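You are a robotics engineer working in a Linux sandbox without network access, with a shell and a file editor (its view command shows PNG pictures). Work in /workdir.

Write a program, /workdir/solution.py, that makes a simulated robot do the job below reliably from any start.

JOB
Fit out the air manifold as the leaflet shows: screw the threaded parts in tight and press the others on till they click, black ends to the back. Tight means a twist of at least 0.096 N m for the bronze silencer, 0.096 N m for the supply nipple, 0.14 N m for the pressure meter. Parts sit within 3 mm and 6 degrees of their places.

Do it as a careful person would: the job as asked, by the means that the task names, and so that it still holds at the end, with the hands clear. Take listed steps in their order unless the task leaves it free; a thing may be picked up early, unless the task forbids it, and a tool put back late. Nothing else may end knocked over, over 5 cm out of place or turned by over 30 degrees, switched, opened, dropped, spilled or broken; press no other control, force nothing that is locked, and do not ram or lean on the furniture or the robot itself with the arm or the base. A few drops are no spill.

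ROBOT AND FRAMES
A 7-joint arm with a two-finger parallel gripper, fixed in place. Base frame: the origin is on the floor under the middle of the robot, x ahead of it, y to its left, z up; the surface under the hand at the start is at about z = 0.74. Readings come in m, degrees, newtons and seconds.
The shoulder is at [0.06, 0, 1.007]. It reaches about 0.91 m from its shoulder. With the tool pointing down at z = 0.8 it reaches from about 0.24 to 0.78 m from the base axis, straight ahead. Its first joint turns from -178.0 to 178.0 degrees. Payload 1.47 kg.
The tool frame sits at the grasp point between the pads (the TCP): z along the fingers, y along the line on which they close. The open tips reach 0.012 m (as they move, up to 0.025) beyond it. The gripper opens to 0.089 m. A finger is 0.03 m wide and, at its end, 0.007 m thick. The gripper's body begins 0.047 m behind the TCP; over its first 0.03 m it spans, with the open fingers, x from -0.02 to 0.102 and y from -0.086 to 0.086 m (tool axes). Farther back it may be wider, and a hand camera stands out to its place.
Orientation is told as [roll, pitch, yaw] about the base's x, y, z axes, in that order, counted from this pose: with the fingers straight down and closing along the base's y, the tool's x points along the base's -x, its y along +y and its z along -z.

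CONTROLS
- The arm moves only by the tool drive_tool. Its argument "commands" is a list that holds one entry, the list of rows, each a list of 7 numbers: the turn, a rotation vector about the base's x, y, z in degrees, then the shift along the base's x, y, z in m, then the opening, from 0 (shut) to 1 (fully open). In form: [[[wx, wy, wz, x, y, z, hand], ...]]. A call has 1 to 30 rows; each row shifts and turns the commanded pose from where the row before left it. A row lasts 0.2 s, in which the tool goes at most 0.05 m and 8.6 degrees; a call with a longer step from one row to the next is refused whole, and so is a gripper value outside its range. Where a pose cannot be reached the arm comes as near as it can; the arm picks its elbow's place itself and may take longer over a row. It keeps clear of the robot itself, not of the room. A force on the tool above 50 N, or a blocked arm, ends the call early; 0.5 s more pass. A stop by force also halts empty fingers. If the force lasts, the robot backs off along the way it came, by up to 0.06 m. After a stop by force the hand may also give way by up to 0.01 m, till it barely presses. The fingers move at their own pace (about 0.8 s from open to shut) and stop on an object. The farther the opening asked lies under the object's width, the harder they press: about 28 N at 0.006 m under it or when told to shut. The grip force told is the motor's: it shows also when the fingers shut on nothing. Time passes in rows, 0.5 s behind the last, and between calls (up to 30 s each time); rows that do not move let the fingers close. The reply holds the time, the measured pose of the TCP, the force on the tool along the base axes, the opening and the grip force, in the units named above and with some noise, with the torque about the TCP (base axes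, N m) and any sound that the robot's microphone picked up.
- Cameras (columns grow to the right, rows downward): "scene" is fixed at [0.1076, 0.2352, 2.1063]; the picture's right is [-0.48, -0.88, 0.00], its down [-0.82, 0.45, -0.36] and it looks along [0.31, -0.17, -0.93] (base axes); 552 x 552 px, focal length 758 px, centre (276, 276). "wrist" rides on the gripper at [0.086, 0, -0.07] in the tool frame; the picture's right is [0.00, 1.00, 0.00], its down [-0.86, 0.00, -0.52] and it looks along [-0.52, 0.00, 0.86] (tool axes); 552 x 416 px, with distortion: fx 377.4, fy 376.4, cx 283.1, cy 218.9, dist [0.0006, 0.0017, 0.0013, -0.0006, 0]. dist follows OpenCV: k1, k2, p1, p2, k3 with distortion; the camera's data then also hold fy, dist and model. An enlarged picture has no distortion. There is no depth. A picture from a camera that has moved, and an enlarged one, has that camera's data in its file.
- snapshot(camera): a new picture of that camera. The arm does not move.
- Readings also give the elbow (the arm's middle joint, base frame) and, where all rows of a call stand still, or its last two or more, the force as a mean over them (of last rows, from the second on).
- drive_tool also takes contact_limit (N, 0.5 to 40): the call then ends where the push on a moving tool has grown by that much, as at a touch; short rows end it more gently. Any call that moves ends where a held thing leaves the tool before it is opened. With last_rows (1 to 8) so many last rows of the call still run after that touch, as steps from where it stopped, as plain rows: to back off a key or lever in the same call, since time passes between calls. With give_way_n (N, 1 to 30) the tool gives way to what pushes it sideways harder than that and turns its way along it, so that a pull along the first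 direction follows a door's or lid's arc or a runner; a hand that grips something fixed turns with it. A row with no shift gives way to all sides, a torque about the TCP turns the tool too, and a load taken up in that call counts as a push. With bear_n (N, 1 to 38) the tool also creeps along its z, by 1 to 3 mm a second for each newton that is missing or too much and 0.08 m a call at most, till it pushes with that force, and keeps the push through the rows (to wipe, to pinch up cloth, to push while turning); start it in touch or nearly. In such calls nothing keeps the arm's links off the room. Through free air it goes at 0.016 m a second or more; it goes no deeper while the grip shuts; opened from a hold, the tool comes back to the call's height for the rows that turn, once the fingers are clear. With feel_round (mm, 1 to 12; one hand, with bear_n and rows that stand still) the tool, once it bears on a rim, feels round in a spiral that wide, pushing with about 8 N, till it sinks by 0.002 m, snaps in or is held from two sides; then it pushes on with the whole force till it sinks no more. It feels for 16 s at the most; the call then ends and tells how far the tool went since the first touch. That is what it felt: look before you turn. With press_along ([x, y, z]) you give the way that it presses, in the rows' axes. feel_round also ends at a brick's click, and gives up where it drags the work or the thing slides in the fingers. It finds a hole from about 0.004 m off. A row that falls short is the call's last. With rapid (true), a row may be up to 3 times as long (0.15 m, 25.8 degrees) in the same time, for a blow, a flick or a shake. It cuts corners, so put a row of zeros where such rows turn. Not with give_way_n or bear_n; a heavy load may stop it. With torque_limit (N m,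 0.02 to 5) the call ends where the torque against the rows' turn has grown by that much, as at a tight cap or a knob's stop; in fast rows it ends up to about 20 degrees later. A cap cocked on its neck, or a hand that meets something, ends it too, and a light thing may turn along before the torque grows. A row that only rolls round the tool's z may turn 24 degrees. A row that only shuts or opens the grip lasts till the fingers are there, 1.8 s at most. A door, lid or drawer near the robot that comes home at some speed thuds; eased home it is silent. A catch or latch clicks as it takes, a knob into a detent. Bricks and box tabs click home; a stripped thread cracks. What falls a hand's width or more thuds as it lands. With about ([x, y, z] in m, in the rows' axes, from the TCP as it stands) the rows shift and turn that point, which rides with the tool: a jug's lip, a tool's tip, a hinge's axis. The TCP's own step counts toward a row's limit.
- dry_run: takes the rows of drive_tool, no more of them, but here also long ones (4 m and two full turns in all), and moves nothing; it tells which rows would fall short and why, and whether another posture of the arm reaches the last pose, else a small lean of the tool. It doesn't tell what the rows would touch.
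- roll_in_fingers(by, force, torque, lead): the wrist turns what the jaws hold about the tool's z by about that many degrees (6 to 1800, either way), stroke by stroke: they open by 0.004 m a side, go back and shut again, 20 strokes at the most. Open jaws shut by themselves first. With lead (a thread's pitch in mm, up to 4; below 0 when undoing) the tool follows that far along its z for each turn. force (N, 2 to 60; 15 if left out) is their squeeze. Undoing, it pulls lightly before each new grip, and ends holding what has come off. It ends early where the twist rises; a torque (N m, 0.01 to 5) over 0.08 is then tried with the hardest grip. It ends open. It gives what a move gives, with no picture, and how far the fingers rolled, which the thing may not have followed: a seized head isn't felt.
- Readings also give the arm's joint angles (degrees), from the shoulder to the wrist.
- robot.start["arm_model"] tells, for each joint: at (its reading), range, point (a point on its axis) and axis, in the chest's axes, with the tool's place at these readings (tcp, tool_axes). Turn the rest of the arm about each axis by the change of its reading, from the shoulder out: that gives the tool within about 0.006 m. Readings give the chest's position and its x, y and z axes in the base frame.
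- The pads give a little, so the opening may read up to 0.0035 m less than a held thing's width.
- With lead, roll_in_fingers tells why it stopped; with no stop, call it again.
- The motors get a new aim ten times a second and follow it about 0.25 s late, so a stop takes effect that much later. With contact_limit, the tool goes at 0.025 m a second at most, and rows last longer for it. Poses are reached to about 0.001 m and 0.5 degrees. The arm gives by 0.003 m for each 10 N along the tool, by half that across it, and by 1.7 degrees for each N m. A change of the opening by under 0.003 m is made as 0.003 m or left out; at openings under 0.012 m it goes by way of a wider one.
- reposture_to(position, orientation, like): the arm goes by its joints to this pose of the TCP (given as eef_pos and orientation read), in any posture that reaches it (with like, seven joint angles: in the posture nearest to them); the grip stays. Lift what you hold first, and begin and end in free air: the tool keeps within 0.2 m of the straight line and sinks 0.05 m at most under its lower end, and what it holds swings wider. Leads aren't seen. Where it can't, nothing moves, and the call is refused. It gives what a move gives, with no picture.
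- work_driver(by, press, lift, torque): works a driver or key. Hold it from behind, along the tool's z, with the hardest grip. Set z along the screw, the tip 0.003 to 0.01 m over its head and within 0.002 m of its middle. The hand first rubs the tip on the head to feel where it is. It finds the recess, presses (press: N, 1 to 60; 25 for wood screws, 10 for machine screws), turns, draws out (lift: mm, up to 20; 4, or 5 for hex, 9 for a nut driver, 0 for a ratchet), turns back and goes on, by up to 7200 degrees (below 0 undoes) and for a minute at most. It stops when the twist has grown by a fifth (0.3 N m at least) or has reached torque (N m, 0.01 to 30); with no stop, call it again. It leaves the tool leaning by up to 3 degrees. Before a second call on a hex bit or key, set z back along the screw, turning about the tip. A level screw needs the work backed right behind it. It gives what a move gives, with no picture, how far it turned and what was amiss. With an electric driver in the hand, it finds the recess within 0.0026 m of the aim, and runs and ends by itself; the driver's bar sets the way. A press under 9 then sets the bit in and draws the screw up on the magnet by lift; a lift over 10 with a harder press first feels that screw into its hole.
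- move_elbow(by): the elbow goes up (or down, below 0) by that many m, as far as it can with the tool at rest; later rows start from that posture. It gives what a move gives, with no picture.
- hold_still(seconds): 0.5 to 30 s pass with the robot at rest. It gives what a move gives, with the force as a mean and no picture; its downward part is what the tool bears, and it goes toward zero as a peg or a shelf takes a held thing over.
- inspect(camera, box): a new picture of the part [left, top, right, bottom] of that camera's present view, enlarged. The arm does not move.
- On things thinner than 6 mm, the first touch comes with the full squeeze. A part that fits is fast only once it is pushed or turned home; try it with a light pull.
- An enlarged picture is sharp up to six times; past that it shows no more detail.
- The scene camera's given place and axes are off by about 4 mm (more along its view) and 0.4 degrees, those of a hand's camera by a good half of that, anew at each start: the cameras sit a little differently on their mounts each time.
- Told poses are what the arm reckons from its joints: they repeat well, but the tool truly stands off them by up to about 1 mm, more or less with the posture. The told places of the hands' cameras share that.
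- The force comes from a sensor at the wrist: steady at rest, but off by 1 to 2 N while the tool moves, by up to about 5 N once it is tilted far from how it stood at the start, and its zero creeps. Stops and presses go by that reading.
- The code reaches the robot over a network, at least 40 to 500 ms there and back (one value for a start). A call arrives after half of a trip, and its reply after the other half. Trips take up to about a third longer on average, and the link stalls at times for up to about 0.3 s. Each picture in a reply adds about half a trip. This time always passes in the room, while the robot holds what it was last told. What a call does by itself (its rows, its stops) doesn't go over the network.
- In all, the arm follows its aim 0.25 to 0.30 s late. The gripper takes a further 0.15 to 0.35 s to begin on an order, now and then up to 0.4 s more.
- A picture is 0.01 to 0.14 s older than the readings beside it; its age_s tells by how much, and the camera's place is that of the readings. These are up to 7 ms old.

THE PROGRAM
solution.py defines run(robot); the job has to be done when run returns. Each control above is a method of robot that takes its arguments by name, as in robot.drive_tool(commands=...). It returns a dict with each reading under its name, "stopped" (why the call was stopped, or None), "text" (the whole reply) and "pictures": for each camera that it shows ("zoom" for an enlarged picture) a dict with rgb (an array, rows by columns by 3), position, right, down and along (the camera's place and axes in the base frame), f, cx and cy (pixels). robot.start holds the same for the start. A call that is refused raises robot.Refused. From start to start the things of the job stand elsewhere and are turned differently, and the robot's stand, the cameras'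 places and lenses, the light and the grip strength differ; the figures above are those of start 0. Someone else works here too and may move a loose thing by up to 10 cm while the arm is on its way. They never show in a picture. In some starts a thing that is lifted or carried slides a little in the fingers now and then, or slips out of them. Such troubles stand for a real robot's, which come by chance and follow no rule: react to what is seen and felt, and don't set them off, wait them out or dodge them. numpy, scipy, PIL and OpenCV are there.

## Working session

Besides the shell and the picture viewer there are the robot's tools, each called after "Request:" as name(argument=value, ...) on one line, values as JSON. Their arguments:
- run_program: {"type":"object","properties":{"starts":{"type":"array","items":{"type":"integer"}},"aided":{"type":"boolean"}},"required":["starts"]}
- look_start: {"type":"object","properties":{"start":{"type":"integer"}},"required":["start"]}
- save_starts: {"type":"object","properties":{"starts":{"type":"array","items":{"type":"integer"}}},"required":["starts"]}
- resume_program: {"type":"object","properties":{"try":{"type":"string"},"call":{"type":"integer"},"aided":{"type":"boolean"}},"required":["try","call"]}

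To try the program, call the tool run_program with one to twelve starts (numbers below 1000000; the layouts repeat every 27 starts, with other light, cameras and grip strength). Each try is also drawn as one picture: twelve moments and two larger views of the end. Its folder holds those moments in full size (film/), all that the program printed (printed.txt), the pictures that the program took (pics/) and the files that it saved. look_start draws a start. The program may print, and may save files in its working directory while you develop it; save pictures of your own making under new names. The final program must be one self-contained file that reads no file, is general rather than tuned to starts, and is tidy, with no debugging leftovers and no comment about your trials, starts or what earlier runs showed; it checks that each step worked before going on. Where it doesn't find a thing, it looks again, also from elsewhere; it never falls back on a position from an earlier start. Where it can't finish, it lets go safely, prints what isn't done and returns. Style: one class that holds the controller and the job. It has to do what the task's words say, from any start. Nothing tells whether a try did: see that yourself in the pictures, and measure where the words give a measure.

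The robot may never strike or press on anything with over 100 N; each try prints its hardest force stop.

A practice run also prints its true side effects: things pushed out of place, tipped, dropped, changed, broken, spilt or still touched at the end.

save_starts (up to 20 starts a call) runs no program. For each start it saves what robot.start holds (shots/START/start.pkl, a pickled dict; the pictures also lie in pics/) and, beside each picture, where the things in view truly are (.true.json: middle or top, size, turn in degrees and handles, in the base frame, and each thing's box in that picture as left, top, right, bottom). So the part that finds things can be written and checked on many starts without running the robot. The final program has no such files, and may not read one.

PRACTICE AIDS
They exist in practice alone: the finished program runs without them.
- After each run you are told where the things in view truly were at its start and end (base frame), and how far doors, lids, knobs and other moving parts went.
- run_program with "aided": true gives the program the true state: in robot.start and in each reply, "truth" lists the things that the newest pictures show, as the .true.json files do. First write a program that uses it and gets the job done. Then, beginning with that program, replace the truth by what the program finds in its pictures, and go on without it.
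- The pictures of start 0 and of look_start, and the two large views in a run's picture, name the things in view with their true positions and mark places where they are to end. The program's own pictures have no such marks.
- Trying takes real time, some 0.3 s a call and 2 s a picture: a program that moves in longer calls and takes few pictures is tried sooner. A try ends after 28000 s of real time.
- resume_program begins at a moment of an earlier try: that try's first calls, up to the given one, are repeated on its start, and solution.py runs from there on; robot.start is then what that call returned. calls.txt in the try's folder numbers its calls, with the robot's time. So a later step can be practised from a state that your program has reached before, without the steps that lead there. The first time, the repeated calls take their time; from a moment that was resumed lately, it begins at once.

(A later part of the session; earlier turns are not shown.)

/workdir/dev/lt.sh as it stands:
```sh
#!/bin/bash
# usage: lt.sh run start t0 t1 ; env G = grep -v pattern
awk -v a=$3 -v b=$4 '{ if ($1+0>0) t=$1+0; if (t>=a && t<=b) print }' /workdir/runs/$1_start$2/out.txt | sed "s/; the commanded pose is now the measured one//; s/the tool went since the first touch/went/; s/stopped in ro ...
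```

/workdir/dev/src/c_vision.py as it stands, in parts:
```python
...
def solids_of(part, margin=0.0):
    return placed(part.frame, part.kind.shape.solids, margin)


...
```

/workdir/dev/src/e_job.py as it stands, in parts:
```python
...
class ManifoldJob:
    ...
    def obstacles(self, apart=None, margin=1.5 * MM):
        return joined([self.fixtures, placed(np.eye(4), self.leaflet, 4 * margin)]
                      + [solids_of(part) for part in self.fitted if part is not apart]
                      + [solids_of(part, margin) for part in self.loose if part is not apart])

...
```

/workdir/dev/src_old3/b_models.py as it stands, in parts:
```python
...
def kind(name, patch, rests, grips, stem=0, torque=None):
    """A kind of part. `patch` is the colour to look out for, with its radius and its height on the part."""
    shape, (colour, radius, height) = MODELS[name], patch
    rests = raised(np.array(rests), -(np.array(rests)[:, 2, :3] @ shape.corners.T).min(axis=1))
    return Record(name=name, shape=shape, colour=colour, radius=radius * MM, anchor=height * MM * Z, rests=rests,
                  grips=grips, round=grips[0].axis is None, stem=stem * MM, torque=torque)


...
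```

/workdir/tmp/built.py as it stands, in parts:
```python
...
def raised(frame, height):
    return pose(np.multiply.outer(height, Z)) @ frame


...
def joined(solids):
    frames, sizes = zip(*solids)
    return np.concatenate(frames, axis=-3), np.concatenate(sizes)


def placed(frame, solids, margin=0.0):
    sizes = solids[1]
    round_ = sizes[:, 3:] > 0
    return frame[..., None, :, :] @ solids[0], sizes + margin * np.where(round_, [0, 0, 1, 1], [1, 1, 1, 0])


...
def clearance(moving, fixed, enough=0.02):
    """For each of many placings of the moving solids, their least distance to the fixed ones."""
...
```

```bash
cd /workdir; sed -n 1,400p dev/src/e_job.py
```

```text
from d_plan import *
import time, pickle  #D
#---


# ---------------------------------------------------------------- the job

SURVEY = [(0.45, -0.36), (0.7, -0.36), (0.68, 0), (0.45, 0), (0.45, 0.36), (0.7, 0.36)]
SEARCH = np.array([(x, y) for x in (0.34, 0.56, 0.78) for y in np.arange(-0.6, 0.61, 0.2)])
THREAD_PITCH, THREAD_TURNS = 1.5, 3
HARDEST_PUSH = 38
ARM_YIELD = 0.7 * MM
MOVES_PER_STEP = 16


class ManifoldJob:
    """Drives the robot through the leaflet's steps. A RuntimeError is a setback, after which the step is taken up anew."""

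    def __init__(self, robot):
        self.robot, self.arm, self.lens = robot, arm_from(robot.start), robot.start['pictures']['wrist']
        self.setbacks, self.trouble, self.clicked = (RuntimeError, robot.Refused), None, False
        self.note(robot.start)
        self.aim, self.opening, self.held = self.tool, FULL_OPENING, None
        self.gains, self.mount, self.level = np.ones(3), np.eye(4), 0.74
        self.fixtures = self.leaflet = NOTHING
        self.loose, self.fitted, self.lost, self.failed = [], [], [], []
        self.manifold = self.holder = self.bench = None
        self.last_seen = self.tool[:3, 3]

    def trace(self, *words):  #D
        print(f"{self.reply['t']:7.1f}", *[np.round(w, 2).tolist() if isinstance(w, (np.ndarray, float)) else w for w in words])  #D

    def keep(self, tag, view, *items):  #D
        pass  #D

    # ------------------------------------------------------------ moving

    def note(self, reply):
        axes = Rotation.from_euler('xyz', reply['orientation'], degrees=True).as_matrix() @ FINGERS_DOWN
        self.reply, self.tool = reply, pose(reply['eef_pos'], axes)
        self.posture, self.width = np.radians(reply['joint angles']), reply['grip_width']
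        self.clicked |= any(line.startswith('heard') and 'snap' in line for line in reply['text'].splitlines())
        known = ('t:', 'eef_pos', 'orientation', 'contact_force', 'ft_torque', 'grip_width', 'gripper_force', 'joint angles', 'elbow', 'chest', 'joints allow', 'mean force', 'stops so far')  #D
        extra = [line for line in reply['text'].split('\n') if not line.startswith(known) and 'as much as was asked' not in line]  #D
        if extra and reply['t'] > 0: self.trace('   >>', extra, 'F', reply['contact_force'], 'w', reply['grip_width'], 'z', reply['eef_pos'][2])  #D

    def drive(self, *goals, stride=0.025, **options):
        """Moves straight from goal to goal. Returns whether the move was stopped."""
        rows, start, hand = [], self.aim, self.opening / FULL_OPENING
        for goal in goals:
            shift, twist = goal[:3, 3] - start[:3, 3], turn_between(start, goal)
            count = int(max(np.linalg.norm(shift) / stride, np.linalg.norm(twist) / 6)) + 1
            rows += [[*twist / count, *shift / count, hand]] * count + [[0] * 6 + [hand]]
            start = goal
        for first in range(0, len(rows), 30):
            self.note(self.robot.drive_tool(commands=[np.array(rows[first:first + 30]).tolist()], **options))
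            if self.reply['stopped']:
                way = unit(goal[:3, 3] - self.aim[:3, 3])
                on_line = pose(way * (way @ (self.tool[:3, 3] - goal[:3, 3]))) @ goal
                self.aim = on_line if 'contact_limit' in options else self.tool
                break
        else:
            self.aim = goal
        self.check_hold()
        return bool(self.reply['stopped'])

    def rise(self, height=HOVER):
        self.drive(raised(self.aim, height), stride=0.012)

    def lower(self, height, force=3):
        """Feels its way down till the TCP is at that height. Returns whether it touched."""
        return self.drive(raised(self.aim, height - self.aim[2, 3]), stride=0.002, contact_limit=force)

    def bear_down(self, force):
        """Pushes down with that force, feeling round for the way in."""
        still = [[0] * 6 + [float(self.opening / FULL_OPENING)]] * 3
        self.note(self.robot.drive_tool(commands=[still], bear_n=force, feel_round=3, press_along=[0, 0, -1]))
        self.relax()

    def relax(self):
        """Makes the tool's present pose the commanded one, as a stop does by itself."""
        self.aim = self.tool
        if not self.reply['stopped']:
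            self.reposture(self.posture, self.tool)

    def push(self, line):
        """Pushes along a line, harder by stages, till a click is heard. The arm yields askew, so each stage corrects its aim."""
        zero = np.array(self.reply['contact_force'])
        for _ in range(9):
            felt = zero - self.reply['contact_force']
            wanted = line * min(HARDEST_PUSH, felt @ line + 9)
            stopped = self.drive(pose((wanted - felt) * ARM_YIELD) @ self.aim, stride=0.002)
            self.trace('   push', self.tool[:3, 3] / MM, self.reply['contact_force'])  #D
            if stopped or self.clicked:
                break

    def set_fingers(self, opening):
        self.opening = min(opening, FULL_OPENING)
        self.note(self.robot.drive_tool(commands=[[[0] * 6 + [float(self.opening / FULL_OPENING)]]]))

    def settle(self, goal):
        """Comes to rest at a pose. The joints stick a little, so it comes from one side each time and corrects its aim."""
        run_up, aim = pose(3 * MM * unit(np.cross(Z, goal[:3, 3])) + 5 * MM * Z), goal
        for _ in range(2):
            self.drive(run_up @ aim, aim)
            miss = ((goal - self.tool) @ [0, 0, 0.03, 1])[:3]
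            if np.hypot(*miss[:2]) < 0.25 * MM:
                break
            aim = goal @ inverse(self.tool) @ aim
        if np.linalg.norm(miss) > MM: self.trace('   SETTLED', _ + 1, miss / MM, turn_between(self.tool, goal))  #D

    def obstacles(self, apart=None, margin=1.5 * MM):
        return joined([self.fixtures, placed(np.eye(4), self.leaflet, 4 * margin)]
                      + [solids_of(part) for part in self.fitted if part is not apart]
                      + [solids_of(part, margin) for part in self.loose if part is not apart])

    def room(self, postures):
        """How far the arm, the hand and its load stay from all that is known, and from whatever may lie on the bench."""
        hand = [PALM, finger_solids(self.width)]
        if self.held:
            hand.append(placed(inverse(self.held.hand), self.held.kind.shape.solids))
        world = joined([self.obstacles(), box(250, 2000, -2000, 2000, 0, self.level / MM + 30)])
        return np.minimum(clearance(placed(forward(self.arm, postures)[0], joined(hand)), world, 0.03),
                          clearance(link_solids(self.arm, postures), world, 0.03))

    def has_way(self, postures, ends, margin, widening=0.3):
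        """Which postures keep that margin; near the ends of their route, less is asked of them."""
        distances = np.linalg.norm(forward(self.arm, postures)[0][:, None, :3, 3] - forward(self.arm, ends)[0][:, :3, 3], axis=2)
        return self.room(postures) > np.minimum(margin, (self.room(ends) + widening * distances).min(axis=1)) - 2 * MM

    def route(self, ends):
        """Postures that lead from one to the other with room to spare, over the lowest arch that does."""
        arches = [(first, last) for first in (0, 0.04, 0.09, 0.16, 0.27) for last in (0, 0.04, 0.09, 0.16, 0.27)]
        for inward, widening in ((0.3, 0.3), (0.3, 0.04), (1.2, 0.04)):
            for lifts in np.array(sorted(arches, key=sum)):
                tops = raised(forward(self.arm, ends)[0], lifts)
                tops[:, :2, 3] *= 1 - inward * lifts[:, None]
                corners = [ends[0], *follow(self.arm, tops, ends)[0][lifts > 0], ends[1]]
                if self.has_way(path_through(corners), ends, 0.025, widening).all():
                    return corners
        raise RuntimeError('no free way for the arm')

    def low_route(self, ends):
        """A route in short legs and as low as there is room, so that a part that slips out can't get far. None if there is none."""
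        layers = layers_between(self.arm, ends)
        needed = self.has_way(layers.reshape(-1, 7), ends, 0.02).reshape(layers.shape[:2]).argmax(axis=0)
        stops = range(0, len(needed), SAMPLES_PER_LEG)
        corners = [layers[needed[max(k - SAMPLES_PER_LEG, 0):k + SAMPLES_PER_LEG + 1].max(), k] for k in stops]
        corners = [ends[0], *(corner for corner in corners if np.abs(corner - ends).max(axis=1).min() > 0.01), ends[1]]
        return corners if self.has_way(path_through(corners), ends, 0.012, 0.04).all() else None

    def reposture(self, posture, goal, splits=3):
        """One leg of a route, by the joints. A leg that is refused is taken in halves, and a short one with the tool."""
        orientation = Rotation.from_matrix(goal[:3, :3] @ FINGERS_DOWN).as_euler('xyz', degrees=True)
        try:
            self.note(self.robot.reposture_to(position=goal[:3, 3].tolist(), orientation=orientation.tolist(),
                                              like=np.degrees(posture).tolist()))
            self.aim = self.tool if self.reply['stopped'] else goal
        except self.robot.Refused:
            if splits and np.abs(posture - self.posture).max() > 0.1:
                halfway = (self.posture + posture) / 2
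                self.reposture(halfway, forward(self.arm, halfway[None])[0][0], splits - 1)
                self.reposture(posture, goal, splits - 1)
            else:
                self.trace('   REFUSED', np.degrees(self.posture), np.degrees(posture), goal[:3, 3], orientation, bool(self.held))  #D
                self.drive(goal)
        if np.abs(self.posture - posture).max() > 0.35: self.trace('   POSTURE OFF', np.degrees(posture), np.degrees(self.posture - posture))  #D
        self.check_hold()
        if self.reply['stopped'] or np.linalg.norm((self.tool - goal)[:3, 3]) > 0.02:
            raise RuntimeError('the arm was stopped on its way')

    def travel(self, posture, goal):
        """Goes to a pose, in that posture."""
        ends = np.array([self.posture, posture])
        corners = self.held and self.low_route(ends)
        if self.held: self.trace('   carry', len(corners) if corners else 'HIGH', corners and forward(self.arm, np.array(corners))[0][:, 2, 3].max())  #D
        corners = corners or self.route(ends)
        stops = np.concatenate([np.linspace(a, b, int(np.abs(a - b)[:6].max() / 1.2) + 2)[1:] for a, b in zip(corners, corners[1:])])
        for stop, tool in zip(stops, [*forward(self.arm, stops)[0][:-1], goal]):
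            self.reposture(stop, tool)
        self.note(self.robot.hold_still(seconds=0.5))
        self.check_hold()

    def check_hold(self):
        """Notices a slip. A part that the fingers have caught again is gripped anew; else they make sure to be empty."""
        if self.held and (self.width < max(self.opening + 3 * MM, 5 * MM) or 'left the tool' in str(self.reply['stopped'])):
            held, self.last_seen = self.held, self.tool[:3, 3]
            self.set_fingers(self.opening)
            if self.width > max(self.opening + 1.5 * MM, 5 * MM):
                self.set_fingers(max(self.width - 12 * MM, 0))
            if self.width < max(self.opening + 3 * MM, 5 * MM):
                self.held = None
                self.set_fingers(held.width + 8 * MM)
            held.width = self.width
            raise RuntimeError(f'the {held.kind.name} slipped {"in" if self.held else "out of"} the fingers')

    # ------------------------------------------------------------ looking

    def face(self, target, distance, tilts=(15, 30), away=None, above=0):
        """Points the wrist camera at a target, if possible from another side than `away`.

        The target shows `above` degrees over the picture's middle, where the fingers don't hide it."""
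        tilt, side, roll = np.array(np.meshgrid(tilts, np.arange(0, 360, 45), np.arange(0, 360, 45))).reshape(3, -1)
        aspects = pose(target) @ turn(Z, side) @ turn(Y, tilt) @ turn(Z, roll)
        for stretch in (1, 1.4):
            sights = aspects @ pose(stretch * distance * Z, FINGERS_DOWN)
            goals = sights @ turn(X, -above) @ inverse(pose(CAMERA_PLACE, CAMERA_AXES))
            postures, costs = reach(self.arm, goals, self.posture, 2)
            costs += 0.2 * np.abs(postures - self.posture).sum(axis=1) + 0.01 * tilt
            if away is not None:
                costs += 0.1 * (40 - angle(sights[:, :3, 2], away)).clip(0)
            costs += 5 * (first_hits(sights[:, :3, 3], np.tile(target + 0.012 * Z, (len(sights), 1)), self.fixtures).max(axis=1) > 0)
            costs[self.room(postures) < 0.02] = np.inf
            best = costs.argmin()
            if np.isfinite(costs[best]):
                self.travel(postures[best], goals[best])
                return sights[best, :3, 2]
        raise RuntimeError('no place to look from')

    def fingers(self):
        return placed(self.tool, finger_solids(self.width + 5 * MM * bool(self.held)), 2.5 * MM)

    def snapshot(self):
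        return self.robot.snapshot(camera='wrist')['pictures']['wrist'], self.fingers()

    def views(self, shots):
        return [view_of(picture, self.gains, self.mount, hand) for picture, hand in shots]

    def close_up(self, point, radius):
        """An enlarged view of the room round a point."""
        local = carry(inverse(self.tool @ pose(CAMERA_PLACE, CAMERA_AXES) @ self.mount), point)
        centre = self.lens['f'] * local[:2] / local[2] + [self.lens['cx'], self.lens['cy']]
        half, size = self.lens['f'] * radius / local[2], np.array(self.lens['rgb'].shape[1::-1])
        corners = np.append((centre - half).clip(0, size - 70), (centre + half).clip(70, size))
        picture = self.robot.inspect(camera='wrist', box=corners.astype(int).tolist())['pictures']['zoom']
        return view_of(picture, self.gains, self.mount, self.fingers())

    def shots_of(self, places, distance):
        shots = []
        for x, y in places:
            try:
                self.face(np.array([x, y, self.level]), distance, (0, 15, 30), above=6)
                shots.append(self.snapshot())
            except RuntimeError:
                continue
        return shots

    def survey(self):
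        """Finds the leaflet, the manifold and the holder, corrects the camera's told place, and lists the parts."""
        scene = self.robot.start['pictures']['scene']
        scene = view_of(scene, mat_gains([scene]))
        leaflet = find_fixture(LEAFLET, [scene], raised(LEAFLET_LEAN, self.level), 'white', 0.09, LEAFLET.middle, 0.12)
        self.fixtures = joined([placed(leaflet.frame @ inverse(LEAFLET_LEAN), LEAFLET_SOLIDS, 0.03),
                                box(250, 2000, -2000, 2000, 0, self.level / MM + 60)])
        shots = []
        for places in (SURVEY, SEARCH):
            shots += self.shots_of(places, 0.42)
            self.gains = mat_gains([picture for picture, _ in shots])
            views = self.views(shots)
            manifold = find_fixture(MANIFOLD, views, pose((self.level + 0.036) * Z), 'green', 4 * MM, np.array([-19, 21, 0]) * MM, 0.01)
            holder = find_fixture(HOLDER, views, pose((self.level + 0.018) * Z), 'white', 35 * MM, np.zeros(3), 0.06)
            self.trace('first', manifold and manifold.share, holder and holder.share)  #D
            if manifold and holder and min(manifold.share, holder.share) > 0.55:
                break
        else:
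            raise RuntimeError('the manifold and the holder were not both found')
        close = []
        for fixture in (manifold, holder):
            sight = None
            for _ in range(2):
                sight = self.face(fixture.frame[:3, 3], 0.27, away=sight)
                close.append(self.snapshot())
        manifold = fit(MANIFOLD, manifold.frame, self.views(shots + close), (3, 3, 3, 0.2, 0.2, 1), (3, 2, 1.2, 0.8, 0.8), calibrate=True)
        self.mount, self.manifold, self.level = manifold.mount, manifold.frame, manifold.frame[2, 3] - 0.036
        views = self.views(shots + close)
        holder = fit(HOLDER, holder.frame, views, (5, 5, 9, 0.2, 0.2, 1), (6, 3, 2, 1.2, 0.8))
        leaflet = fit(LEAFLET, leaflet.frame, views + [scene], (9, 9, 3, 0.3, 0.3, 3), (15, 9, 6, 4))
        self.holder, self.bench = holder.frame, bench_outline(views + [scene], self.level)
        self.leaflet = placed(leaflet.frame @ inverse(LEAFLET_LEAN), LEAFLET_SOLIDS)
        self.fixtures = joined([placed(self.manifold, MANIFOLD_SOLIDS), placed(self.holder, HOLDER_SOLIDS), self.leaflet])
        self.trace('leaflet', carry(leaflet.frame, LEAFLET.middle) / MM, np.degrees(np.arctan2(leaflet.frame[1, 1], leaflet.frame[0, 1])))  #D
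        self.trace('fixtures', manifold.share, holder.share, leaflet.share, self.manifold[:3, 3] / MM, self.holder[:3, 3] / MM, 'mount', self.mount[:3, 3] / MM)  #D
        found = find_parts(KINDS.values(), views[:len(shots)], self.level, self.bench, self.obstacles())
        self.loose = [Record(kind=match.kind, frame=match.frame, floor=match.floor, known=False)
                      for match in distinct(found, self.missing())]
        self.last_seen = self.holder[:3, 3]
        self.trace('missing', self.missing())  #D

    def missing(self):
        """The names of the parts that are still to be looked for."""
        names = [name for name, _, _ in STEPS]
        for name in [part.kind.name for part in self.fitted + self.loose + [self.held] * bool(self.held)] + self.lost:
            names.remove(name)
        return names

    def scan(self, place, nooks=()):
        """Looks round a place: strikes off the parts that are gone, and lists the missing ones that bear a closer look."""
        for view in self.views(self.shots_of([place[:2]], 0.3)):
            for part in self.loose:
                match = fit(part.kind.shape, part.frame, [view], (1, 1, 1, 1, 1, 3), (2, 1.5), others=self.obstacles(part, 0))
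                if match.share < 0.65 * part.kind.least_share and match.gain < -0.1 * part.kind.shape.size:
                    self.trace('   gone', part.kind.name, match.share, match.gain / MM)  #D
                    self.forget(part)
            self.keep('scan', view, *[(part.kind.shape, part.frame) for part in self.loose])  #D
            for find, *where in ((find_parts, [view], self.level, self.bench), (find_on_top, view, self.holder, HOLDER_TOP),
                                 *[(find_on_top, view, self.manifold, face) for face in (MANIFOLD_TOP, *nooks)]):
                kinds = [kind for kind in KINDS.values() if kind.name in self.missing()]
                found = [match for match in find(kinds, *where, self.obstacles(margin=0)) if self.has_room(match)]
                for match in distinct(found, 2 * self.missing()):
                    if match.kind.name in self.missing():
                        self.trace('   new', match.kind.name, match.frame[:3, 3] / MM, match.gain / match.kind.shape.size)  #D
                        self.loose.insert(0, Record(kind=match.kind, frame=match.frame, floor=match.floor, known=False))
                        self.study(self.loose[0])
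        self.trace('missing', self.missing())  #D

    def search(self):
        """Looks for missing parts where one was last seen, then all over the bench, then once more and also in the nooks."""
        places = np.concatenate([SEARCH, [self.last_seen[:2], self.holder[:2, 3]], carry(self.manifold, [0.09 * Y, -0.09 * Y])[:, :2]])
        places = places[np.argsort(np.linalg.norm(places - self.last_seen[:2], axis=1))]
        for shift, nooks in (((0, 0), ()), ((0.05, -0.1), MANIFOLD_NOOKS)):
            for place in places + shift:
                if self.missing():
                    self.scan(place, nooks)
        self.lost += self.missing()

    def has_room(self, part):
        """Whether a part can be where it seems to be; only an upright one may reach into a fixture, as far as a seat is deep."""
        lifted = raised(part.frame, part.kind.lead * (part.frame[2, 2] > 0.97))
        return clearance(placed(lifted, part.kind.shape.solids), self.obstacles(part, 0))[0] > -5.5 * MM

    def forget(self, part):
        self.loose, self.last_seen = [other for other in self.loose if other is not part], part.frame[:3, 3]

    def study(self, part):
        """Finds a part's pose anew in close views from two sides. A part that isn't there is struck off the list.

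        A leaning pose has to fit clearly better than a resting one, and a lying part can't reach below its floor."""
        kind, shape, others = part.kind, part.kind.shape, self.obstacles(part, 0)
        middle, sight, views, frames = carry(part.frame, shape.middle), None, [], [part.frame]
        for _ in range(2):
            sight = self.face(middle, 0.21, (15, 30, 45), sight, above=9)
            views.append(self.close_up(middle, 0.6 * shape.size + 0.02))
            pixel = project(views[-1], carry(part.frame, kind.anchor))
            frames += [match.frame for match in match_part(kind, views[-1], pixel, part.floor, others)]
        resting = [fit(shape, frame, views, (3, 3, 0.7, 1, 1, 5), others=others) for frame in frames]
        resting += [fit(shape, frame, views, (3, 3, 0.7, 1, 1, 5), others=others)
                    for frame in reversals(shape, max(resting, key=lambda match: match.gain).frame)]
        frames, resting = [match.frame for match in resting], max(resting, key=lambda match: match.gain)
        if resting.share < kind.least_share + 0.15:
            frames += propped_poses(kind, views, carry(part.frame, kind.anchor), part.floor, others)
        leaning = max((fit(shape, frame, views, (5, 5, 5, 15, 15, 10), (4, 3, 2, 1.2, 0.8), others=others) for frame in frames),
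                      key=lambda match: match.gain)
        leaning.share -= 0.08
        best = leaning if leaning.share > resting.share else resting
        self.trace('study', kind.name, 'shares', resting.share, leaning.share, 'tilt', angle(best.frame[:3, 2], Z), 'at', carry(best.frame, shape.middle) / MM, 'low', (carry(best.frame, shape.corners)[:, 2].min() - part.floor) / MM)  #D
        for view in views: self.keep('study', view, (shape, best.frame))  #D
        sunk = part.floor - carry(best.frame, shape.corners)[:, 2].min()
        part.frame = raised(best.frame, sunk if best.frame[2, 2] < 0.9 and 0 < sunk < 5 * MM else 0)
        least = kind.least_share if part.floor < self.level + MM else max(kind.least_share, LEAST_SHARE)
        part.known = best.share > least and best.length > 1.5 * shape.size and self.has_room(part)
        if not part.known: self.trace('   REJECT', best.length / shape.size, self.has_room(part))  #D
        if not part.known:
            self.forget(part)
        return part.known

    def locate(self, kind):
        """A loose part of that kind whose pose is known."""
        for _ in range(4):
            self.search()
            part = next((part for part in self.loose if part.kind is kind), None)
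            if not part:
                raise LookupError(f'no {kind.name} was found')
            if part.known or self.study(part):
                return part
        raise RuntimeError(f'the {kind.name} is not seen clearly')

    # ------------------------------------------------------------ planning

    def sites(self, kind, purpose, obstacles, near):
        """Where a part can be stood up or laid down; places at which that has just failed are left out."""
        if purpose == 'stand' and kind.stem:
            sites = np.array([site_on(self.holder, x, y) for x, y in (WIDE_HOLES if kind.torque else NARROW_HOLES)])
        else:
            sites = free_spots(self.level, self.bench, obstacles, near)
        fresh = [all(np.linalg.norm((site - move.placing.site)[:3, 3]) > 0.02 for move in self.failed if move.carried) for site in sites]
        return sites[fresh] if any(fresh) else sites

    def best_placing(self, kind, purpose, hand, width, near, sites, obstacles):
        """Where to put down a part that is held so, with an eye on the grasp that has to follow."""
        options = placings(self.arm, near, kind, purpose, hand, width, sites, self.level, obstacles)[:10]
        for option in options if purpose != 'fit' else []:
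            onward = grasps(self.arm, option.posture, KINDS[kind.name], option.frame, 'stand' if purpose == 'lay' else 'fit',
                            option.site[2, 3], self.level, obstacles)
            option.cost += onward[0].cost if onward else 20
            if onward and purpose == 'stand':
                return option
        return min(options, key=lambda option: option.cost, default=None)

    def next_move(self, kind, seat, lays):
        """The next move of a step: with its own part, unless another one has to be got out of the way first."""
```

```bash
cd /workdir; sed -n 400,790p dev/src/e_job.py
```

```text
        """The next move of a step: with its own part, unless another one has to be got out of the way first."""
        first = not self.failed and self.hemmed_in() or self.locate(kind)
        gaps = [clearance(solids_of(first), solids_of(part), 0.05)[0] for part in self.loose]
        for part in [self.loose[k] for k in np.argsort(gaps) if gaps[k] < 0.05]:
            move = (part.known or self.study(part)) and self.plan(part, seat if part.kind is kind else None, lays)
            if move: self.trace('plan', part.kind.name, move.purpose, 'ROUGH' * (move.kind is not part.kind), 'w', move.grasp.width / MM, 'theta', angle(move.grasp.hand[:3, 2], -Z), 'lean', angle(move.grasp.tool[:3, 2], -Z), 'costs', move.grasp.cost, move.placing.cost, 'early', move.placing.early / MM)  #D
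            if move:
                return move
        self.forget(first)
        self.loose.append(Record(**{**vars(first), 'known': False}))
        raise RuntimeError(f'no way to take the {first.kind.name}')

    def plan(self, part, seat, lays):
        """The next move for a part: fitting it if it stands, else standing it up, else laying it where that can be done."""
        obstacles = self.obstacles(part)
        charges = dict(stand=4, lay=6 + 4 * lays) if seat is None else dict(fit=0, stand=4, lay=6 + 4 * lays)
        rough = roughly(part.kind, part.frame)
        return (self.best_move(part, part.kind, charges, seat, obstacles)
                or self.best_move(part, rough, dict(lay=0), seat, obstacles)
                or self.best_move(part, rough, dict(lay=0), seat, placed(np.eye(4), self.obstacles(part, 0), -2.5 * MM)))

    def best_move(self, part, kind, charges, seat, obstacles):
        """The best grasp and placing for any of the purposes, each of which has its charge."""
        best = None
        for purpose, charge in charges.items():
            options = grasps(self.arm, self.posture, kind, part.frame, purpose, part.floor, self.level, obstacles)
            if not options:
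                continue
            for grasp in options:
                grasp.cost += 3 * sum(np.abs(grasp.tool - move.grasp.tool).max() < 0.25 for move in self.failed)
            sites = seat[None] if purpose == 'fit' else self.sites(kind, purpose, obstacles, part.frame[:3, 3])
            tried = 0
            for grasp in sorted(options, key=lambda grasp: grasp.cost)[:25]:
                if tried == (3 if purpose == 'fit' else 1) or best and charge + grasp.cost > best.cost:
                    break
                placing = self.best_placing(kind, purpose, grasp.hand, grasp.width, grasp.posture, sites, obstacles)
                if placing:
                    tried, cost = tried + 1, charge + grasp.cost + placing.cost
                    if not best or cost < best.cost:
                        best = Record(part=part, purpose=purpose, grasp=grasp, placing=placing, cost=cost, carried=False)
                        best.kind = kind  #D
        return best

    def hemmed_in(self):
        """A part that can be taken now, but no longer once the manifold is fitted out."""
        finished = joined(placed(site_on(self.manifold, x, y), KINDS[name].shape.solids) for name, x, y in STEPS)
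        for part in self.loose:
            now, later = self.obstacles(part), joined([self.fixtures, finished])
            if clearance(solids_of(part), finished, 0.15)[0] < 0.15 and (
                    not self.can_take(part, placed(np.eye(4), later, MM)) and self.can_take(part, now)):
                self.trace('HEMMED', part.kind.name)  #D
                if part.known or self.study(part):
                    return part
        return None

    def can_take(self, part, obstacles):
        return any(grasps(self.arm, self.posture, part.kind, part.frame, purpose, part.floor, self.level, obstacles)
                   for purpose in ('stand', 'lay'))

    # ------------------------------------------------------------ taking up and putting down

    def pick(self, move):
        """Takes a part, after a last look from just above, and lifts it. Returns whether it came free."""
        part, grasp = move.part, move.grasp
        kind, shape, others = part.kind, part.kind.shape, self.obstacles(part, 0)
        part.known = False
        self.set_fingers(grasp.opening)
        self.travel(grasp.posture, raised(grasp.tool, HOVER))
        view = self.close_up(carry(part.frame, shape.middle), 0.6 * shape.size + 0.015)
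        match = max((fit(shape, pose(shift) @ part.frame, [view], (2, 2, 0.4, 0.5, 0.5, 4), others=others)
                     for shift in 4 * MM * np.array([0 * X, X, -X, Y, -Y])), key=lambda match: match.gain)
        self.trace('   hover share', match.share, 'shift', (match.frame - part.frame)[:3, 3] / MM, turn_between(part.frame, match.frame))  #D
        self.keep('hover', view, (shape, match.frame))  #D
        if match.share < kind.least_share - 0.03:
            raise RuntimeError(f'the {kind.name} is not where it was')
        goal = match.frame @ grasp.hand
        if kind.round and abs(part.frame[2, 2]) > 0.97:
            goal[:3, :3] = grasp.tool[:3, :3]
        part.frame = match.frame
        self.drive(raised(goal, 0.032))
        if self.drive(goal, stride=0.005, contact_limit=6) and self.tool[2, 3] > goal[2, 3] + 2.5 * MM:
            raise RuntimeError('the hand met something on its way down')
        self.trace('   down', (self.tool - goal)[:3, 3] / MM, bool(self.reply['stopped']), self.reply['contact_force'])  #D
        self.set_fingers(grasp.least - 7 * MM)
        self.trace('   grip', self.width / MM, self.reply['contact_force'])  #D
        if not grasp.least < self.width < grasp.width + 3 * MM:
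            self.set_fingers(grasp.opening)
            raise RuntimeError(f'the fingers missed the {kind.name}')
        self.forget(part)
        self.held = Record(kind=kind, hand=inverse(part.frame) @ self.tool, width=self.width)
        move.carried = True
        return not self.drive(raised(self.aim, HOVER), stride=0.004, contact_limit=9)

    def let_go(self):
        """Opens the fingers. Returns the part as it was left."""
        held, self.held = self.held, None
        part = Record(kind=held.kind, frame=self.tool @ inverse(held.hand), floor=self.level, known=False)
        self.set_fingers(self.width + 8 * MM)
        return part

    def put_down(self, purpose, placing):
        """Leaves the held part in a hole of the holder, or on the bench."""
        in_hole = purpose == 'stand' and self.held.kind.stem and placing.site[2, 3] > self.level + 0.015
        if in_hole:
            frame = self.enter(purpose, placing, (HOLDER, self.holder))
        else:
            frame, goal = placing.frame, placing.frame @ self.held.hand
            self.travel(placing.posture, raised(goal, 0.025))
            self.lower(goal[2, 3] - 4 * MM)
            self.trace('   bench', bool(self.reply['stopped']), (self.tool - goal)[:3, 3] / MM, self.reply['contact_force'])  #D
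            if self.tool[2, 3] > goal[2, 3] + 0.013:
                raise RuntimeError('something lies in the way')
        part = self.let_go()
        part.frame, part.floor, part.known = frame, placing.site[2, 3], in_hole
        self.loose.insert(0, part)
        self.rise()

    def put_aside(self):
        """Leaves the held part wherever that can be done safely."""
        held, obstacles, near = self.held, self.obstacles(), self.tool[:3, 3]
        bench = self.sites(held.kind, 'lay', obstacles, near)
        for purpose, sites in (('stand', self.sites(held.kind, 'stand', obstacles, near)), ('lay', bench),
                               ('stand', raised(bench, held.kind.stem))):
            placing = (top_in_hand(held.kind, purpose, held.hand[None, :3, :3])[1][0]
                       and self.best_placing(held.kind, purpose, held.hand, held.width, self.posture, sites, obstacles))
            if placing:
                self.trace('aside', purpose, placing.site[:3, 3])  #D
                try:
                    return self.put_down(purpose, placing)
                except RuntimeError:
                    self.back_off()
                    if not self.held:
                        raise
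        self.drive(pose(bench[0, :3, 3] + 0.12 * Z, self.aim[:3, :3]), contact_limit=8)
        self.lower(self.level)
        self.loose.insert(0, self.let_go())
        self.rise()

    def back_off(self):
        """Lifts the hand clear of the work."""
        self.rise(np.clip(self.level + 0.12 - self.tool[2, 3], 0, 0.05))

    # ------------------------------------------------------------ finding a hole

    def see_held(self, view, tool):
        """Finds how the part sits in the fingers. One view tells that only across the line of sight."""
        held, shape = self.held, self.held.kind.shape
        frame = tool @ inverse(held.hand)
        axes = axes_along(carry(frame, shape.middle) - view.frame[:3, 3], tool[:3, 1])
        match = fit(shape, frame, [view], (1.5, 1.5, 0.3, 1.5, 3, 1.5), axes=axes)
        shares = [match.share]  #D
        for way, slides, margin in ((axes[:, 0], (0, -5, 5, -10, 10), 0.08), (-Z, (10, 15, 20, 25), 0.2)):
            slid = max((fit(shape, pose(slide * MM * way) @ frame, [view], (3, 1.5, 0.7, 2, 12, 2), (4, 3, 2, 1.2, 0.8), axes=axes)
                        for slide in slides), key=lambda match: match.gain)
            shares.append(slid.share)  #D
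            if slid.share > match.share + margin:
                match = slid
        change = inverse(tool) @ match.frame, inverse(held.hand)  #D
        self.trace('   held shares', np.array(shares), 'shift', (change[0] - change[1])[:3, 3] / MM, 'turn', turn_between(*change[::-1]))  #D
        held.hand = inverse(match.frame) @ tool
        return match.frame

    def see_site(self, view, site, fixture, part):
        """Corrects a place on a fixture by what a close view shows round the part."""
        others = joined([solids_of(other, MM) for other in self.fitted + self.loose + [part]])
        local = fit(*fixture, [view], (1.5, 1.5, 0.7, 0.1, 0.1, 0.3), (2, 1.2, 0.8), others=others)
        self.trace('   site share', local.share, (local.frame @ inverse(fixture[1]) @ site - site)[:3, 3] / MM)  #D
        self.keep('site', view, (part.kind.shape, part.frame), (fixture[0], local.frame))  #D
        return local.frame @ inverse(fixture[1]) @ site

    def aligned(self, site):
        """The tool's pose that seats the held part at a site; a round part keeps the way it is turned."""
        if self.held.kind.round:
            site = pose(site[:3, 3], axes_along(site[:3, 2], (self.tool @ inverse(self.held.hand))[:3, 1]))
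        return site @ self.held.hand

    def touch_beside(self, goal, view, tool):
        """Sets the part down beside its hole, which tells how far from the camera it sits in the fingers."""
        held, kind = self.held, self.held.kind
        shifts = 0.01 * turn(Z, np.arange(0, 360, 45))[:, :3, :3] @ unit(goal[:3, 1] * [1, 1, 0])
        spots = pose(shifts + kind.lead * Z) @ goal
        solids = joined([PALM, finger_solids(self.width), placed(inverse(held.hand), kind.shape.solids, -2 * MM)])
        others = joined([solids_of(part) for part in self.fitted + self.loose] + [NOTHING])
        spot = spots[np.argmax(clearance(placed(spots, solids), others, 5 * MM) + 0.2 * np.abs(shifts @ goal[:3, 1]))]
        self.drive(raised(spot, max(self.aim[2, 3] - spot[2, 3], 0.01)))
        touched = self.lower(spot[2, 3] - 7 * MM)
        error = (self.tool @ inverse(held.hand))[2, 3] - (spot @ inverse(held.hand))[2, 3]
        self.trace('   beside', touched, error / MM)  #D
        self.rise(6 * MM)
        if not touched or error > 8 * MM:
            raise RuntimeError(f'the {kind.name} does not touch down where it should')
        frame = tool @ inverse(held.hand)
        sight = unit(carry(frame, kind.shape.middle) - view.frame[:3, 3])
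        frame = pose(-error * np.append(sight[:2] * sight[2] / (sight[2] ** 2 + 0.08), 1)) @ frame
        if abs(error) > MM:
            frame = fit(kind.shape, frame, [view], (1.5, 1.5, 0.1, 2, 2, 2), (2, 1.2, 0.8)).frame
            self.trace('   refit', (inverse(tool) @ frame - inverse(held.hand))[:3, 3] / MM, turn_between(tool @ inverse(held.hand), frame))  #D
        held.hand = inverse(frame) @ tool

    def enter(self, purpose, placing, fixture):
        """Brings the held part into the hole at a site. Returns the pose that the part has once it is seated.

        After a setback, a part for the holder need only go in as far as the fingertips allow; it sinks the rest when let go."""
        held, kind, obstacles = self.held, self.held.kind, self.obstacles()
        least = -MM if purpose == 'stand' and self.failed else 1.8 * MM
        for attempt in range(4):
            if attempt:
                placing = self.best_placing(kind, purpose, held.hand, held.width, self.posture, placing.site[None], obstacles)
                if not placing:
                    break
            self.travel(placing.posture, raised(placing.frame @ held.hand, kind.lead + 0.02))
            tool, frame = self.tool, self.tool @ inverse(held.hand)
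            view = self.close_up((carry(frame, kind.shape.middle) + placing.site[:3, 3]) / 2, 0.035 + 0.4 * kind.shape.size)
            site = self.see_site(view, placing.site, fixture, Record(kind=kind, frame=self.see_held(view, tool)))
            self.touch_beside(self.aligned(site), view, tool)
            goal = self.aligned(site)
            early = tips_below(goal, self.width, site[2, 3])
            room = hand_room(raised(goal, early + 4 * MM), self.width + 4 * MM, None, self.level, obstacles)[0]
            if room > 0 and early < kind.lead + (-2 * MM if purpose == 'fit' else 1.5 * MM):
                self.settle(raised(goal, kind.lead + 4 * MM))
                entered = goal[2, 3] + kind.lead - np.clip(kind.lead - early, least, 2.6 * MM)
                self.lower(goal[2, 3] + max(early - 4 * MM, -0.5 * MM), 4)
                self.trace('   entry', bool(self.reply['stopped']), (self.tool - goal)[:3, 3] / MM, 'early', early / MM, self.reply['contact_force'])  #D
                if self.tool[2, 3] > entered:
                    self.bear_down(7 if purpose == 'fit' else 3)
                    self.trace('   felt', (self.tool - goal)[:3, 3] / MM, self.reply['contact_force'])  #D
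                if self.tool[2, 3] < entered:
                    return goal @ inverse(held.hand)
            self.trace('   AGAIN', room / MM, early / MM)  #D
            self.rise(0.02)
        raise RuntimeError(f'the {kind.name} does not find its hole')

    # ------------------------------------------------------------ fitting

    def proud(self, part):
        """How far a part stands above its seat, as seen from where the hand is; None if it is not there."""
        kind, shape = part.kind, part.kind.shape
        view = self.close_up(carry(part.frame, shape.middle), 0.03 + 0.4 * shape.size)
        starts = [raised(part.frame @ turn(Z, yaw), height * MM) for height in (0, 4, 8) for yaw in ((0, 20, 40) if kind.torque else (0,))]
        match = max((fit(shape, frame, [view], (0.3, 0.3, 4, 0.5, 0.5, 15 if kind.round else 0.5), others=self.obstacles(part, 0))
                     for frame in starts), key=lambda match: match.gain)
        self.trace('   proud', match.share, (match.frame - part.frame)[:3, 3] / MM)  #D
        self.keep('proud', view, (shape, match.frame))  #D
        return (match.frame - part.frame)[2, 3] if match.share > 0.35 else None

    def screw_home(self, part, hand):
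        """Turns a part, with the hand upright on its axis, till it takes twice the twist asked for.

        A twist that comes before the thread's end is only believed if it comes again after the hand is set anew."""
        rolled = 0
        for _ in range(5):
            upright = pose(carry(part.frame, hand[2, 3] * Z), axes_along(-part.frame[:3, 2], self.tool[:3, 1]))
            lowest = THREAD_TURNS * THREAD_PITCH * MM + tips_below(upright, self.width, part.frame[2, 3])
            upright = raised(upright, max(self.tool[2, 3] - upright[2, 3], lowest))
            self.trace('   upright', (upright - self.tool)[:3, 3] / MM, turn_between(self.tool, upright))  #D
            self.drive(upright)
            self.note(self.robot.roll_in_fingers(by=1500, lead=THREAD_PITCH, torque=2 * part.kind.torque))
            tight, further = 'twist' in str(self.reply['stopped']), abs(self.reply['fingers rolled'])
            rolled += further
            self.trace('   rolled', rolled, (self.tool - upright)[:3, 3] / MM)  #D
            self.relax()
            if tight and (rolled > 360 * THREAD_TURNS - 60 or further < 20):
                break
        self.rise()
        height = self.proud(part)
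        return tight and (rolled > 700 if height is None else height < 2.5 * MM)

    def press_home(self, part):
        """Presses a part home with the shut fingertips, unless it has clicked already."""
        kind = part.kind
        self.rise()
        height = self.proud(part)
        hands = pose(kind.crown + tip_reach(0) * Z) @ turn(Z, [90, -90]) @ pose(axes=FINGERS_DOWN)
        for _ in range(2):
            if self.clicked or height is None:
                break
            options = [(placing, hand) for hand in hands for placing in placings(
                self.arm, self.posture, kind, 'fit', hand, 0, part.frame[None], self.level, self.obstacles(part))[:1]]
            if not options:
                break
            placing, hand = min(options, key=lambda option: option[0].cost)
            goal = placing.frame @ hand
            self.travel(placing.posture, raised(goal, HOVER))
            self.set_fingers(0)
            self.settle(raised(goal, kind.lead + 4 * MM))
            if self.lower(goal[2, 3] - 3 * MM, 4):
                self.trace('   crown', (self.tool - goal)[:3, 3] / MM, self.reply['contact_force'])  #D
                self.push(-unit(part.frame[:3, :3] @ (kind.crown * [1.6, 1.6, 1])))
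            self.drive(raised(goal, HOVER), stride=0.012)
            height = self.proud(part)
        return self.clicked and (height is None or height < 3 * MM)

    def make_fast(self, frame):
        """Lets go of the part in its seat, and screws or presses it home."""
        hand, part = self.held.hand, self.let_go()
        part.frame, part.floor = frame, frame[2, 3]
        self.loose.insert(0, part)
        if not (self.screw_home(part, hand) if part.kind.torque else self.press_home(part)):
            raise RuntimeError(f'the {part.kind.name} did not go home')
        self.forget(part)
        self.fitted.append(part)

    def leave_stuck(self, seat):
        """Lets go of a part that withstands a pull. If it is in that seat, it has taken hold there after all."""
        self.trace('FAST')  #D
        if np.linalg.norm((self.tool @ inverse(self.held.hand) - seat)[:3, 3]) > 8 * MM:
            raise RuntimeError(f'the {self.let_go().kind.name} does not come free')
        self.clicked = True
        self.make_fast(self.aligned(seat) @ inverse(self.held.hand))

    def install(self, placing):
        """Puts the held part into its place on the manifold and makes it fast."""
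        self.clicked = False
        frame = self.enter('fit', placing, (MANIFOLD, self.manifold))
        if not self.held.kind.torque and not self.clicked:
            if getattr(self, 'soft', False): return self.make_fast(frame)  #D
            self.bear_down(32)
        self.make_fast(frame)

    # ------------------------------------------------------------ the steps

    def do_step(self, name, x, y):
        """Brings a part of that kind to its seat, in as many moves as it takes. Returns whether that was done.

        Having to lay the part down more than once counts as a failure, so that other grasps and places get their turn."""
        kind, seat, lays, self.failed = KINDS[name], site_on(self.manifold, x, y), 0, []
        self.trace('=====', name, x, y, 'cpu', time.process_time())  #D
        if name in self.lost and all(part.kind is not kind for part in self.loose):
            self.lost.remove(name)
        for _ in range(MOVES_PER_STEP):
            move = None
            try:
                if self.trouble is not None:
                    self.empty_hand()
                    self.scan(self.trouble)
                    self.trouble = None
                self.search()
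                move = self.next_move(kind, seat, lays)
                if not self.pick(move):
                    self.leave_stuck(seat)
                    return True
                if move.purpose == 'fit':
                    self.install(move.placing)
                    return True
                self.put_down(move.purpose, move.placing)
                if move.purpose == 'lay' and move.part.kind is kind:
                    self.failed += [move] * bool(lays)
                    lays += 1
            except self.setbacks as setback:
                print(f'{name}: {setback}; trying again')
                self.trouble = self.tool[:3, 3]
                self.failed += [move] * bool(move)
            except LookupError as loss:
                print(loss)
                break
        return False

    def empty_hand(self):
        self.back_off()
        if self.held:
            self.put_aside()

    def withdraw(self):
        """Ends with the hand empty, open and well above the work."""
        for _ in range(3):
            try:
                self.empty_hand()
                self.face(self.manifold[:3, 3], 0.36, above=10)
                self.set_fingers(FULL_OPENING)
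                return
            except self.setbacks as setback:
                print(f'withdrawing: {setback}')

    def run(self):
        undone = STEPS
        undone = getattr(self, 'steps', undone)  #D
        try:
            self.survey()
        except self.setbacks as setback:
            print(f'giving up: {setback}')
        else:
            for _ in range(2):
                undone = [step for step in undone if not self.do_step(*step)]
            self.withdraw()
        print('not fitted: ' + ', '.join(name for name, _, _ in undone) if undone else 'all parts are fitted')


def run(robot):
    ManifoldJob(robot).run()
```

```bash
cd /workdir; python3 - <<'E'
p='dev/src/e_job.py'
s=open(p).read()
old='''        lifted = raised(part.frame, part.kind.lead * (part.frame[2, 2] > 0.97))
        return clearance(placed(lifted, part.kind.shape.solids), self.obstacles(part, 0))[0] > -5.5 * MM
'''
new='''        lifted = placed(raised(part.frame, part.kind.lead * (part.frame[2, 2] > 0.97)), part.kind.shape.solids)
        others = joined([solids_of(other) for other in self.fitted + self.loose if other is not part] + [NOTHING])
        return min(clearance(lifted, self.fixtures)[0], clearance(solids_of(part), others)[0]) > -5.5 * MM
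'''
assert old in s
open(p,'w').write(s.replace(old,new))
E
cd dev; cat t15.py; python3 t15.py 2>&1 | tail -30; cd ..; dev/lt.sh 031 80 700 1110 | cut -c1-220
```

```text
# offline: the real study() on the propped valve, then the planner on the result
from t6 import *
import e_job
from e_job import *
d='/workdir/runs/031_start82'
class Rb:
    Refused=KeyError
    start=pickle.load(open('/workdir/shots/6/start.pkl','rb'))
class Fake(ManifoldJob):
    def trace(s,*a): print(*[np.round(x,2) if isinstance(x,(float,np.ndarray)) else x for x in a])
    def face(s,*a,**k): pass
    def close_up(s,*a): return s.queue.pop(0)
j=Fake(Rb()); j.manifold,j.holder=fixtures(d); j.level=j.manifold[2,3]-.036
j.fixtures=joined([placed(j.manifold,MANIFOLD_SOLIDS),placed(j.holder,HOLDER_SOLIDS)]); j.bench=np.float32([[.25,-.75],[1.1,-.75],[1.1,.75],[.25,.75]])[:,None]
for tag,n in (('01160.4','green'),('01175.7','blank')):
    j.queue=[]
    for f in sorted(glob.glob(f'{d}/k/{tag}*study.pkl')):
        v,items,T=pickle.load(open(f,'rb')); v.rgb=np.float32(v.rgb); j.queue.append(v)
    p=Record(kind=KINDS[n],frame=items[0][1],floor=j.level,known=False); j.loose.append(p); print(j.study(p))
    p=j.loose[0]; m=j.plan(p,site_on(j.manifold,20,21),0); print('   ',m.purpose,round(m.cost,1),m.kind is p.kind,m.grasp.width)
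study green shares 0.25 0.73 tilt 126.83 at [495.82 123.11 768.49] low 0.64
True
    lay 12.7 True 0.05
study blank shares 0.94 0.86 tilt 0.29 at [486.78 147.16 749.56] low 0.46
True
    lay 5.0 False 0.0364362898394677
 700.9 grip 19.2 [-1.8,-0.1,0.0]
 708.8 held shares [0.8,0.82,0.51] shift [1.31,-1.43,1.18] turn [0.34,0.3,-0.72]
 708.8 site share 0.65 [-0.15,0.37,0.26]
 713.0 beside True 2.26
 714.1 refit [-1.65,0.12,2.25] [-0.95,-1.2,1.0]
 717.4 entry True [0.03,0.53,4.04] early 0.0 [-1.1,0.3,-0.1]
 718.7 upright [-0.15,1.17,0.46] [-0.95,-1.54,0.0]
 782.9 >> ['fingers rolled: 1060.0','strokes: 7'] F [-1.1,0.4,0.0] w 0.03 z 0.81
 782.9 rolled 1060.0 [-0.25,-1.17,-4.36]
 783.7 upright [0.25,1.17,4.36] [0.17,-0.83,0.0]
 822.5 >> ['fingers rolled: 219.0','strokes: 4','stopped: it turns too hard,or the strokes slip,at about 0.18 N m'] F [-1.2,0.8,-0.1] w 0.02 z 0.81
 822.5 rolled 1279.0 [0.25,-2.17,1.44]
 822.5 upright [-0.25,2.17,0.0] [0.24,-0.19,0.0]
 895.5 >> ['fingers rolled: 565.0','strokes: 10'] F [-1.2,0.3,0.1] w 0.02 z 0.81
 895.5 rolled 1844.0 [-0.05,-1.37,0.0]
 896.4 upright [0.05,1.37,0.0] [-0.27,-0.05,-0.0]
 925.9 >> ['fingers rolled: 180.0','strokes: 4','stopped: it turns too hard,or the strokes slip,at about 0.13 N m'] F [-1.1,0.3,0.1] w 0.02 z 0.81
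 925.9 rolled 2024.0 [0.45,-0.97,0.2]
 925.9 upright [-0.45,0.97,0.0] [-0.37,0.01,-0.0]
 997.7 >> ['fingers rolled: 980.0','strokes: 6'] F [-0.8,0.2,-0.2] w 0.02 z 0.81
 997.7 rolled 3004.0 [0.35,-1.77,-0.2]
 1000.2 proud 0.64 [-0.35,-0.76,1.57]
nipple: the nipple did not go home
 1007.1 missing []
 1013.8 study nipple shares 0.7 0.61 tilt 0.48 at [564.76,-89.6,790.56] low -8.06
 1013.8 plan nipple fit w 22.0 theta 0.35 lean 0.33 costs 1.57 0.15 early 0.0
 1020.3 hover share 0.88 shift [0.21,-0.01,-0.04] [-0.02,0.05,-0.76]
 1023.8 down [0.12,0.36,0.36] False [-1.1,0.0,0.0]
 1025.3 grip 19.6 [-1.2,-0.3,-0.1]
 1026.5 FAST
 1027.8 upright [-0.39,-0.31,3.2] [0.24,-0.44,-0.0]
 1040.9 >> ['fingers rolled: 10.0','strokes: 2','TIGHT'] F [-1.0,0.1,-0.2] w 0.03 z 0.81
 1040.9 rolled 10.0 [-0.01,-0.29,0.0]
 1042.6 proud 0.93 [0.13,-0.03,0.77]
 1042.6 ===== cap 34 120 cpu 36.89
 1053.3 study cap shares 0.99 0.91 tilt 0.35 at [478.77,469.2,753.14] low 0.49
 1053.3 plan cap fit w 30.0 theta 0.03 lean 0.35 costs 0.17 0.2 early 0.0
 1058.3 hover share 1.0 shift [0.15,-0.27,-0.15] [-0.06,0.02,0.76]
 1061.8 down [0.07,-0.13,-0.38] False [-0.9,0.0,-0.1]
 1063.3 grip 30.0 [-0.8,0.2,0.2]
 1070.9 held shares [0.93,0.91,0.29] shift [-0.3,-0.66,0.23] turn [-0.32,-1.12,-0.03]
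 1070.9 site share 0.82 [-0.36,-0.39,0.24]
 1075.3 beside True -0.22
 1079.8 entry True [-0.6,0.02,8.9] early 0.0 [-1.6,-0.4,-0.2]
 1085.8 >> ['went: [0.0,0.0004,-0.0042]','heard: snap','SANK'] F [-1.5,-0.1,0.6] w 0.03 z 0.8
 1089.1 proud 0.99 [-0.67,0.19,0.65]
 1089.1 ===== red 20 63 cpu 38.41
 1098.0 study red shares 0.93 0.85 tilt 90.02 at [579.73,520.75,753.12] low 0.3
 1098.0 plan red lay w 62.0 theta 102.02 lean 12.01 costs 1.07 2.93 early 0.0
 1104.6 hover share 0.78 shift [0.09,0.07,-0.29] [0.07,-0.05,0.19]
 1108.1 down [0.03,-0.06,0.32] False [-0.6,0.1,-0.2]
 1109.6 grip 62.0 [-0.2,-0.4,0.2]
```

```bash
cd /workdir; cat tmp/stub.py; cat dev/devrun.py 2>/dev/null | head -80; cat dev/sm.py; cat dev/build.py
```

```text
import sys; sys.path.insert(0,'/workdir/dev')
import devrun
def run(robot):
    devrun.go(robot)
import sys,os; sys.path.insert(0,'/workdir/dev/src')
import e_job
from e_job import *
import traceback
class Dev(ManifoldJob):
    n=0
    def keep(self,tag,view,*items):
        self.n+=1; os.makedirs('k',exist_ok=True)
        t=self.reply['t']
        pickle.dump((Record(**{**vars(view),'rgb':np.uint8(view.rgb.clip(0,255)+.5)}),[([k for k,v in {**MODELS,'M':MANIFOLD,'H':HOLDER}.items() if v is s][0],f) for s,f in items],self.tool),open(f'k/{t:07.1f}_{self.n:03d}_{tag}.pkl','wb'))
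def go(robot,steps=None,patch=None,cls=Dev):
    sys.stdout=open('out.txt','w',buffering=1)
    s=int(__import__('re').findall(r'start(\d+)',os.getcwd())[-1])
    job=cls(robot); job.number=s
    if patch: patch(job,s)
    if steps is not None: job.steps=[STEPS[i] for i in (steps(s) if callable(steps) else steps)]
    try: job.run()
    except Exception: traceback.print_exc(file=sys.stdout)
    job.trace('END cpu',time.process_time())
def resumed(robot,number,done,steps):
    """for resume_program: `done` are the steps already fitted"""
    class R:
        def __getattr__(s,n): return getattr(robot,n)
    first=pickle.load(open(f'/workdir/shots/{number}/start.pkl','rb'))
    r=R(); r.start={**first,**{k:v for k,v in robot.start.items() if k not in ('pictures','arm_model','chest position','chest axes')}}
    class D(Dev):
        def survey(self):
            self.opening=self.width
            self.back_off()
            super().survey()
            for i in done:
                n,x,y=STEPS[i]; self.fitted.append(Record(kind=KINDS[n],frame=site_on(self.manifold,x,y),floor=0,known=True))
            names=[n for i,(n,_,_) in enumerate(STEPS) if i not in done]; keep=[]
            for p in self.loose:
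                if p.kind.name in names and self.has_room(p): names.remove(p.kind.name); keep.append(p)
            self.loose=keep
    go(r,steps,cls=D)
import sys,glob,re,collections,os
run=sys.argv[1]; skip=sys.argv[2] if len(sys.argv)>2 else '^$'
for d in sorted(glob.glob(f'/workdir/runs/{run}_start*'),key=lambda d:int(d.split('start')[-1])):
    f=d+'/out.txt' if os.path.exists(d+'/out.txt') else d+'/printed.txt'
    t=0; ev=[]; c=collections.Counter()
    for l in open(f):
        m=re.match(r'\s*(\d+\.\d) ',l)
        if m: t=int(float(m.group(1)))
        for k in ('REFUSED','AGAIN','SETTLED','POSTURE','ROUGH','HEMMED','FAST','crown','thud','felt','plan '):
            if k in l: c[k.strip()]+=1
        if 'force on the tool' in l and 'as much as' not in l: ev.append((t,'FORCESTOP'))
        if not m and not re.search(skip,l): ev.append((t,l.strip().replace('; trying again','').replace('the ','')[:90]))
    out=[]
    for t,e in ev:
        if out and out[-1][1]==e: out[-1][2]+=1
        else: out.append([t,e,1])
    print('##',d.split('start')[-1],dict(c),'|','; '.join(f'{t} {e}'+(f' x{n}' if n>1 else '') for t,e,n in out))
"""build.py [out] [keep]: joins the sources; `keep` leaves the #D lines in"""
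import sys,re
out=sys.argv[1] if len(sys.argv)>1 else '/workdir/solution.py'
text=''
for n in ('a_geom','b_models','c_vision','d_plan','e_job'):
    s=open(f'/workdir/dev/src/{n}.py').read()
    if '#---\n' in s: s=s.split('#---\n',1)[1]
    text+=s
text=''.join(l for l in text.splitlines(True) if not l.rstrip().endswith('#D'))
text=re.sub(r'\n{3,}(?=    \S)','\n\n',text); text=re.sub(r'\n{4,}','\n\n\n',text)
compile(text,out,'exec'); open(out,'w').write(text); print(out,len(text.splitlines()),'lines')
```

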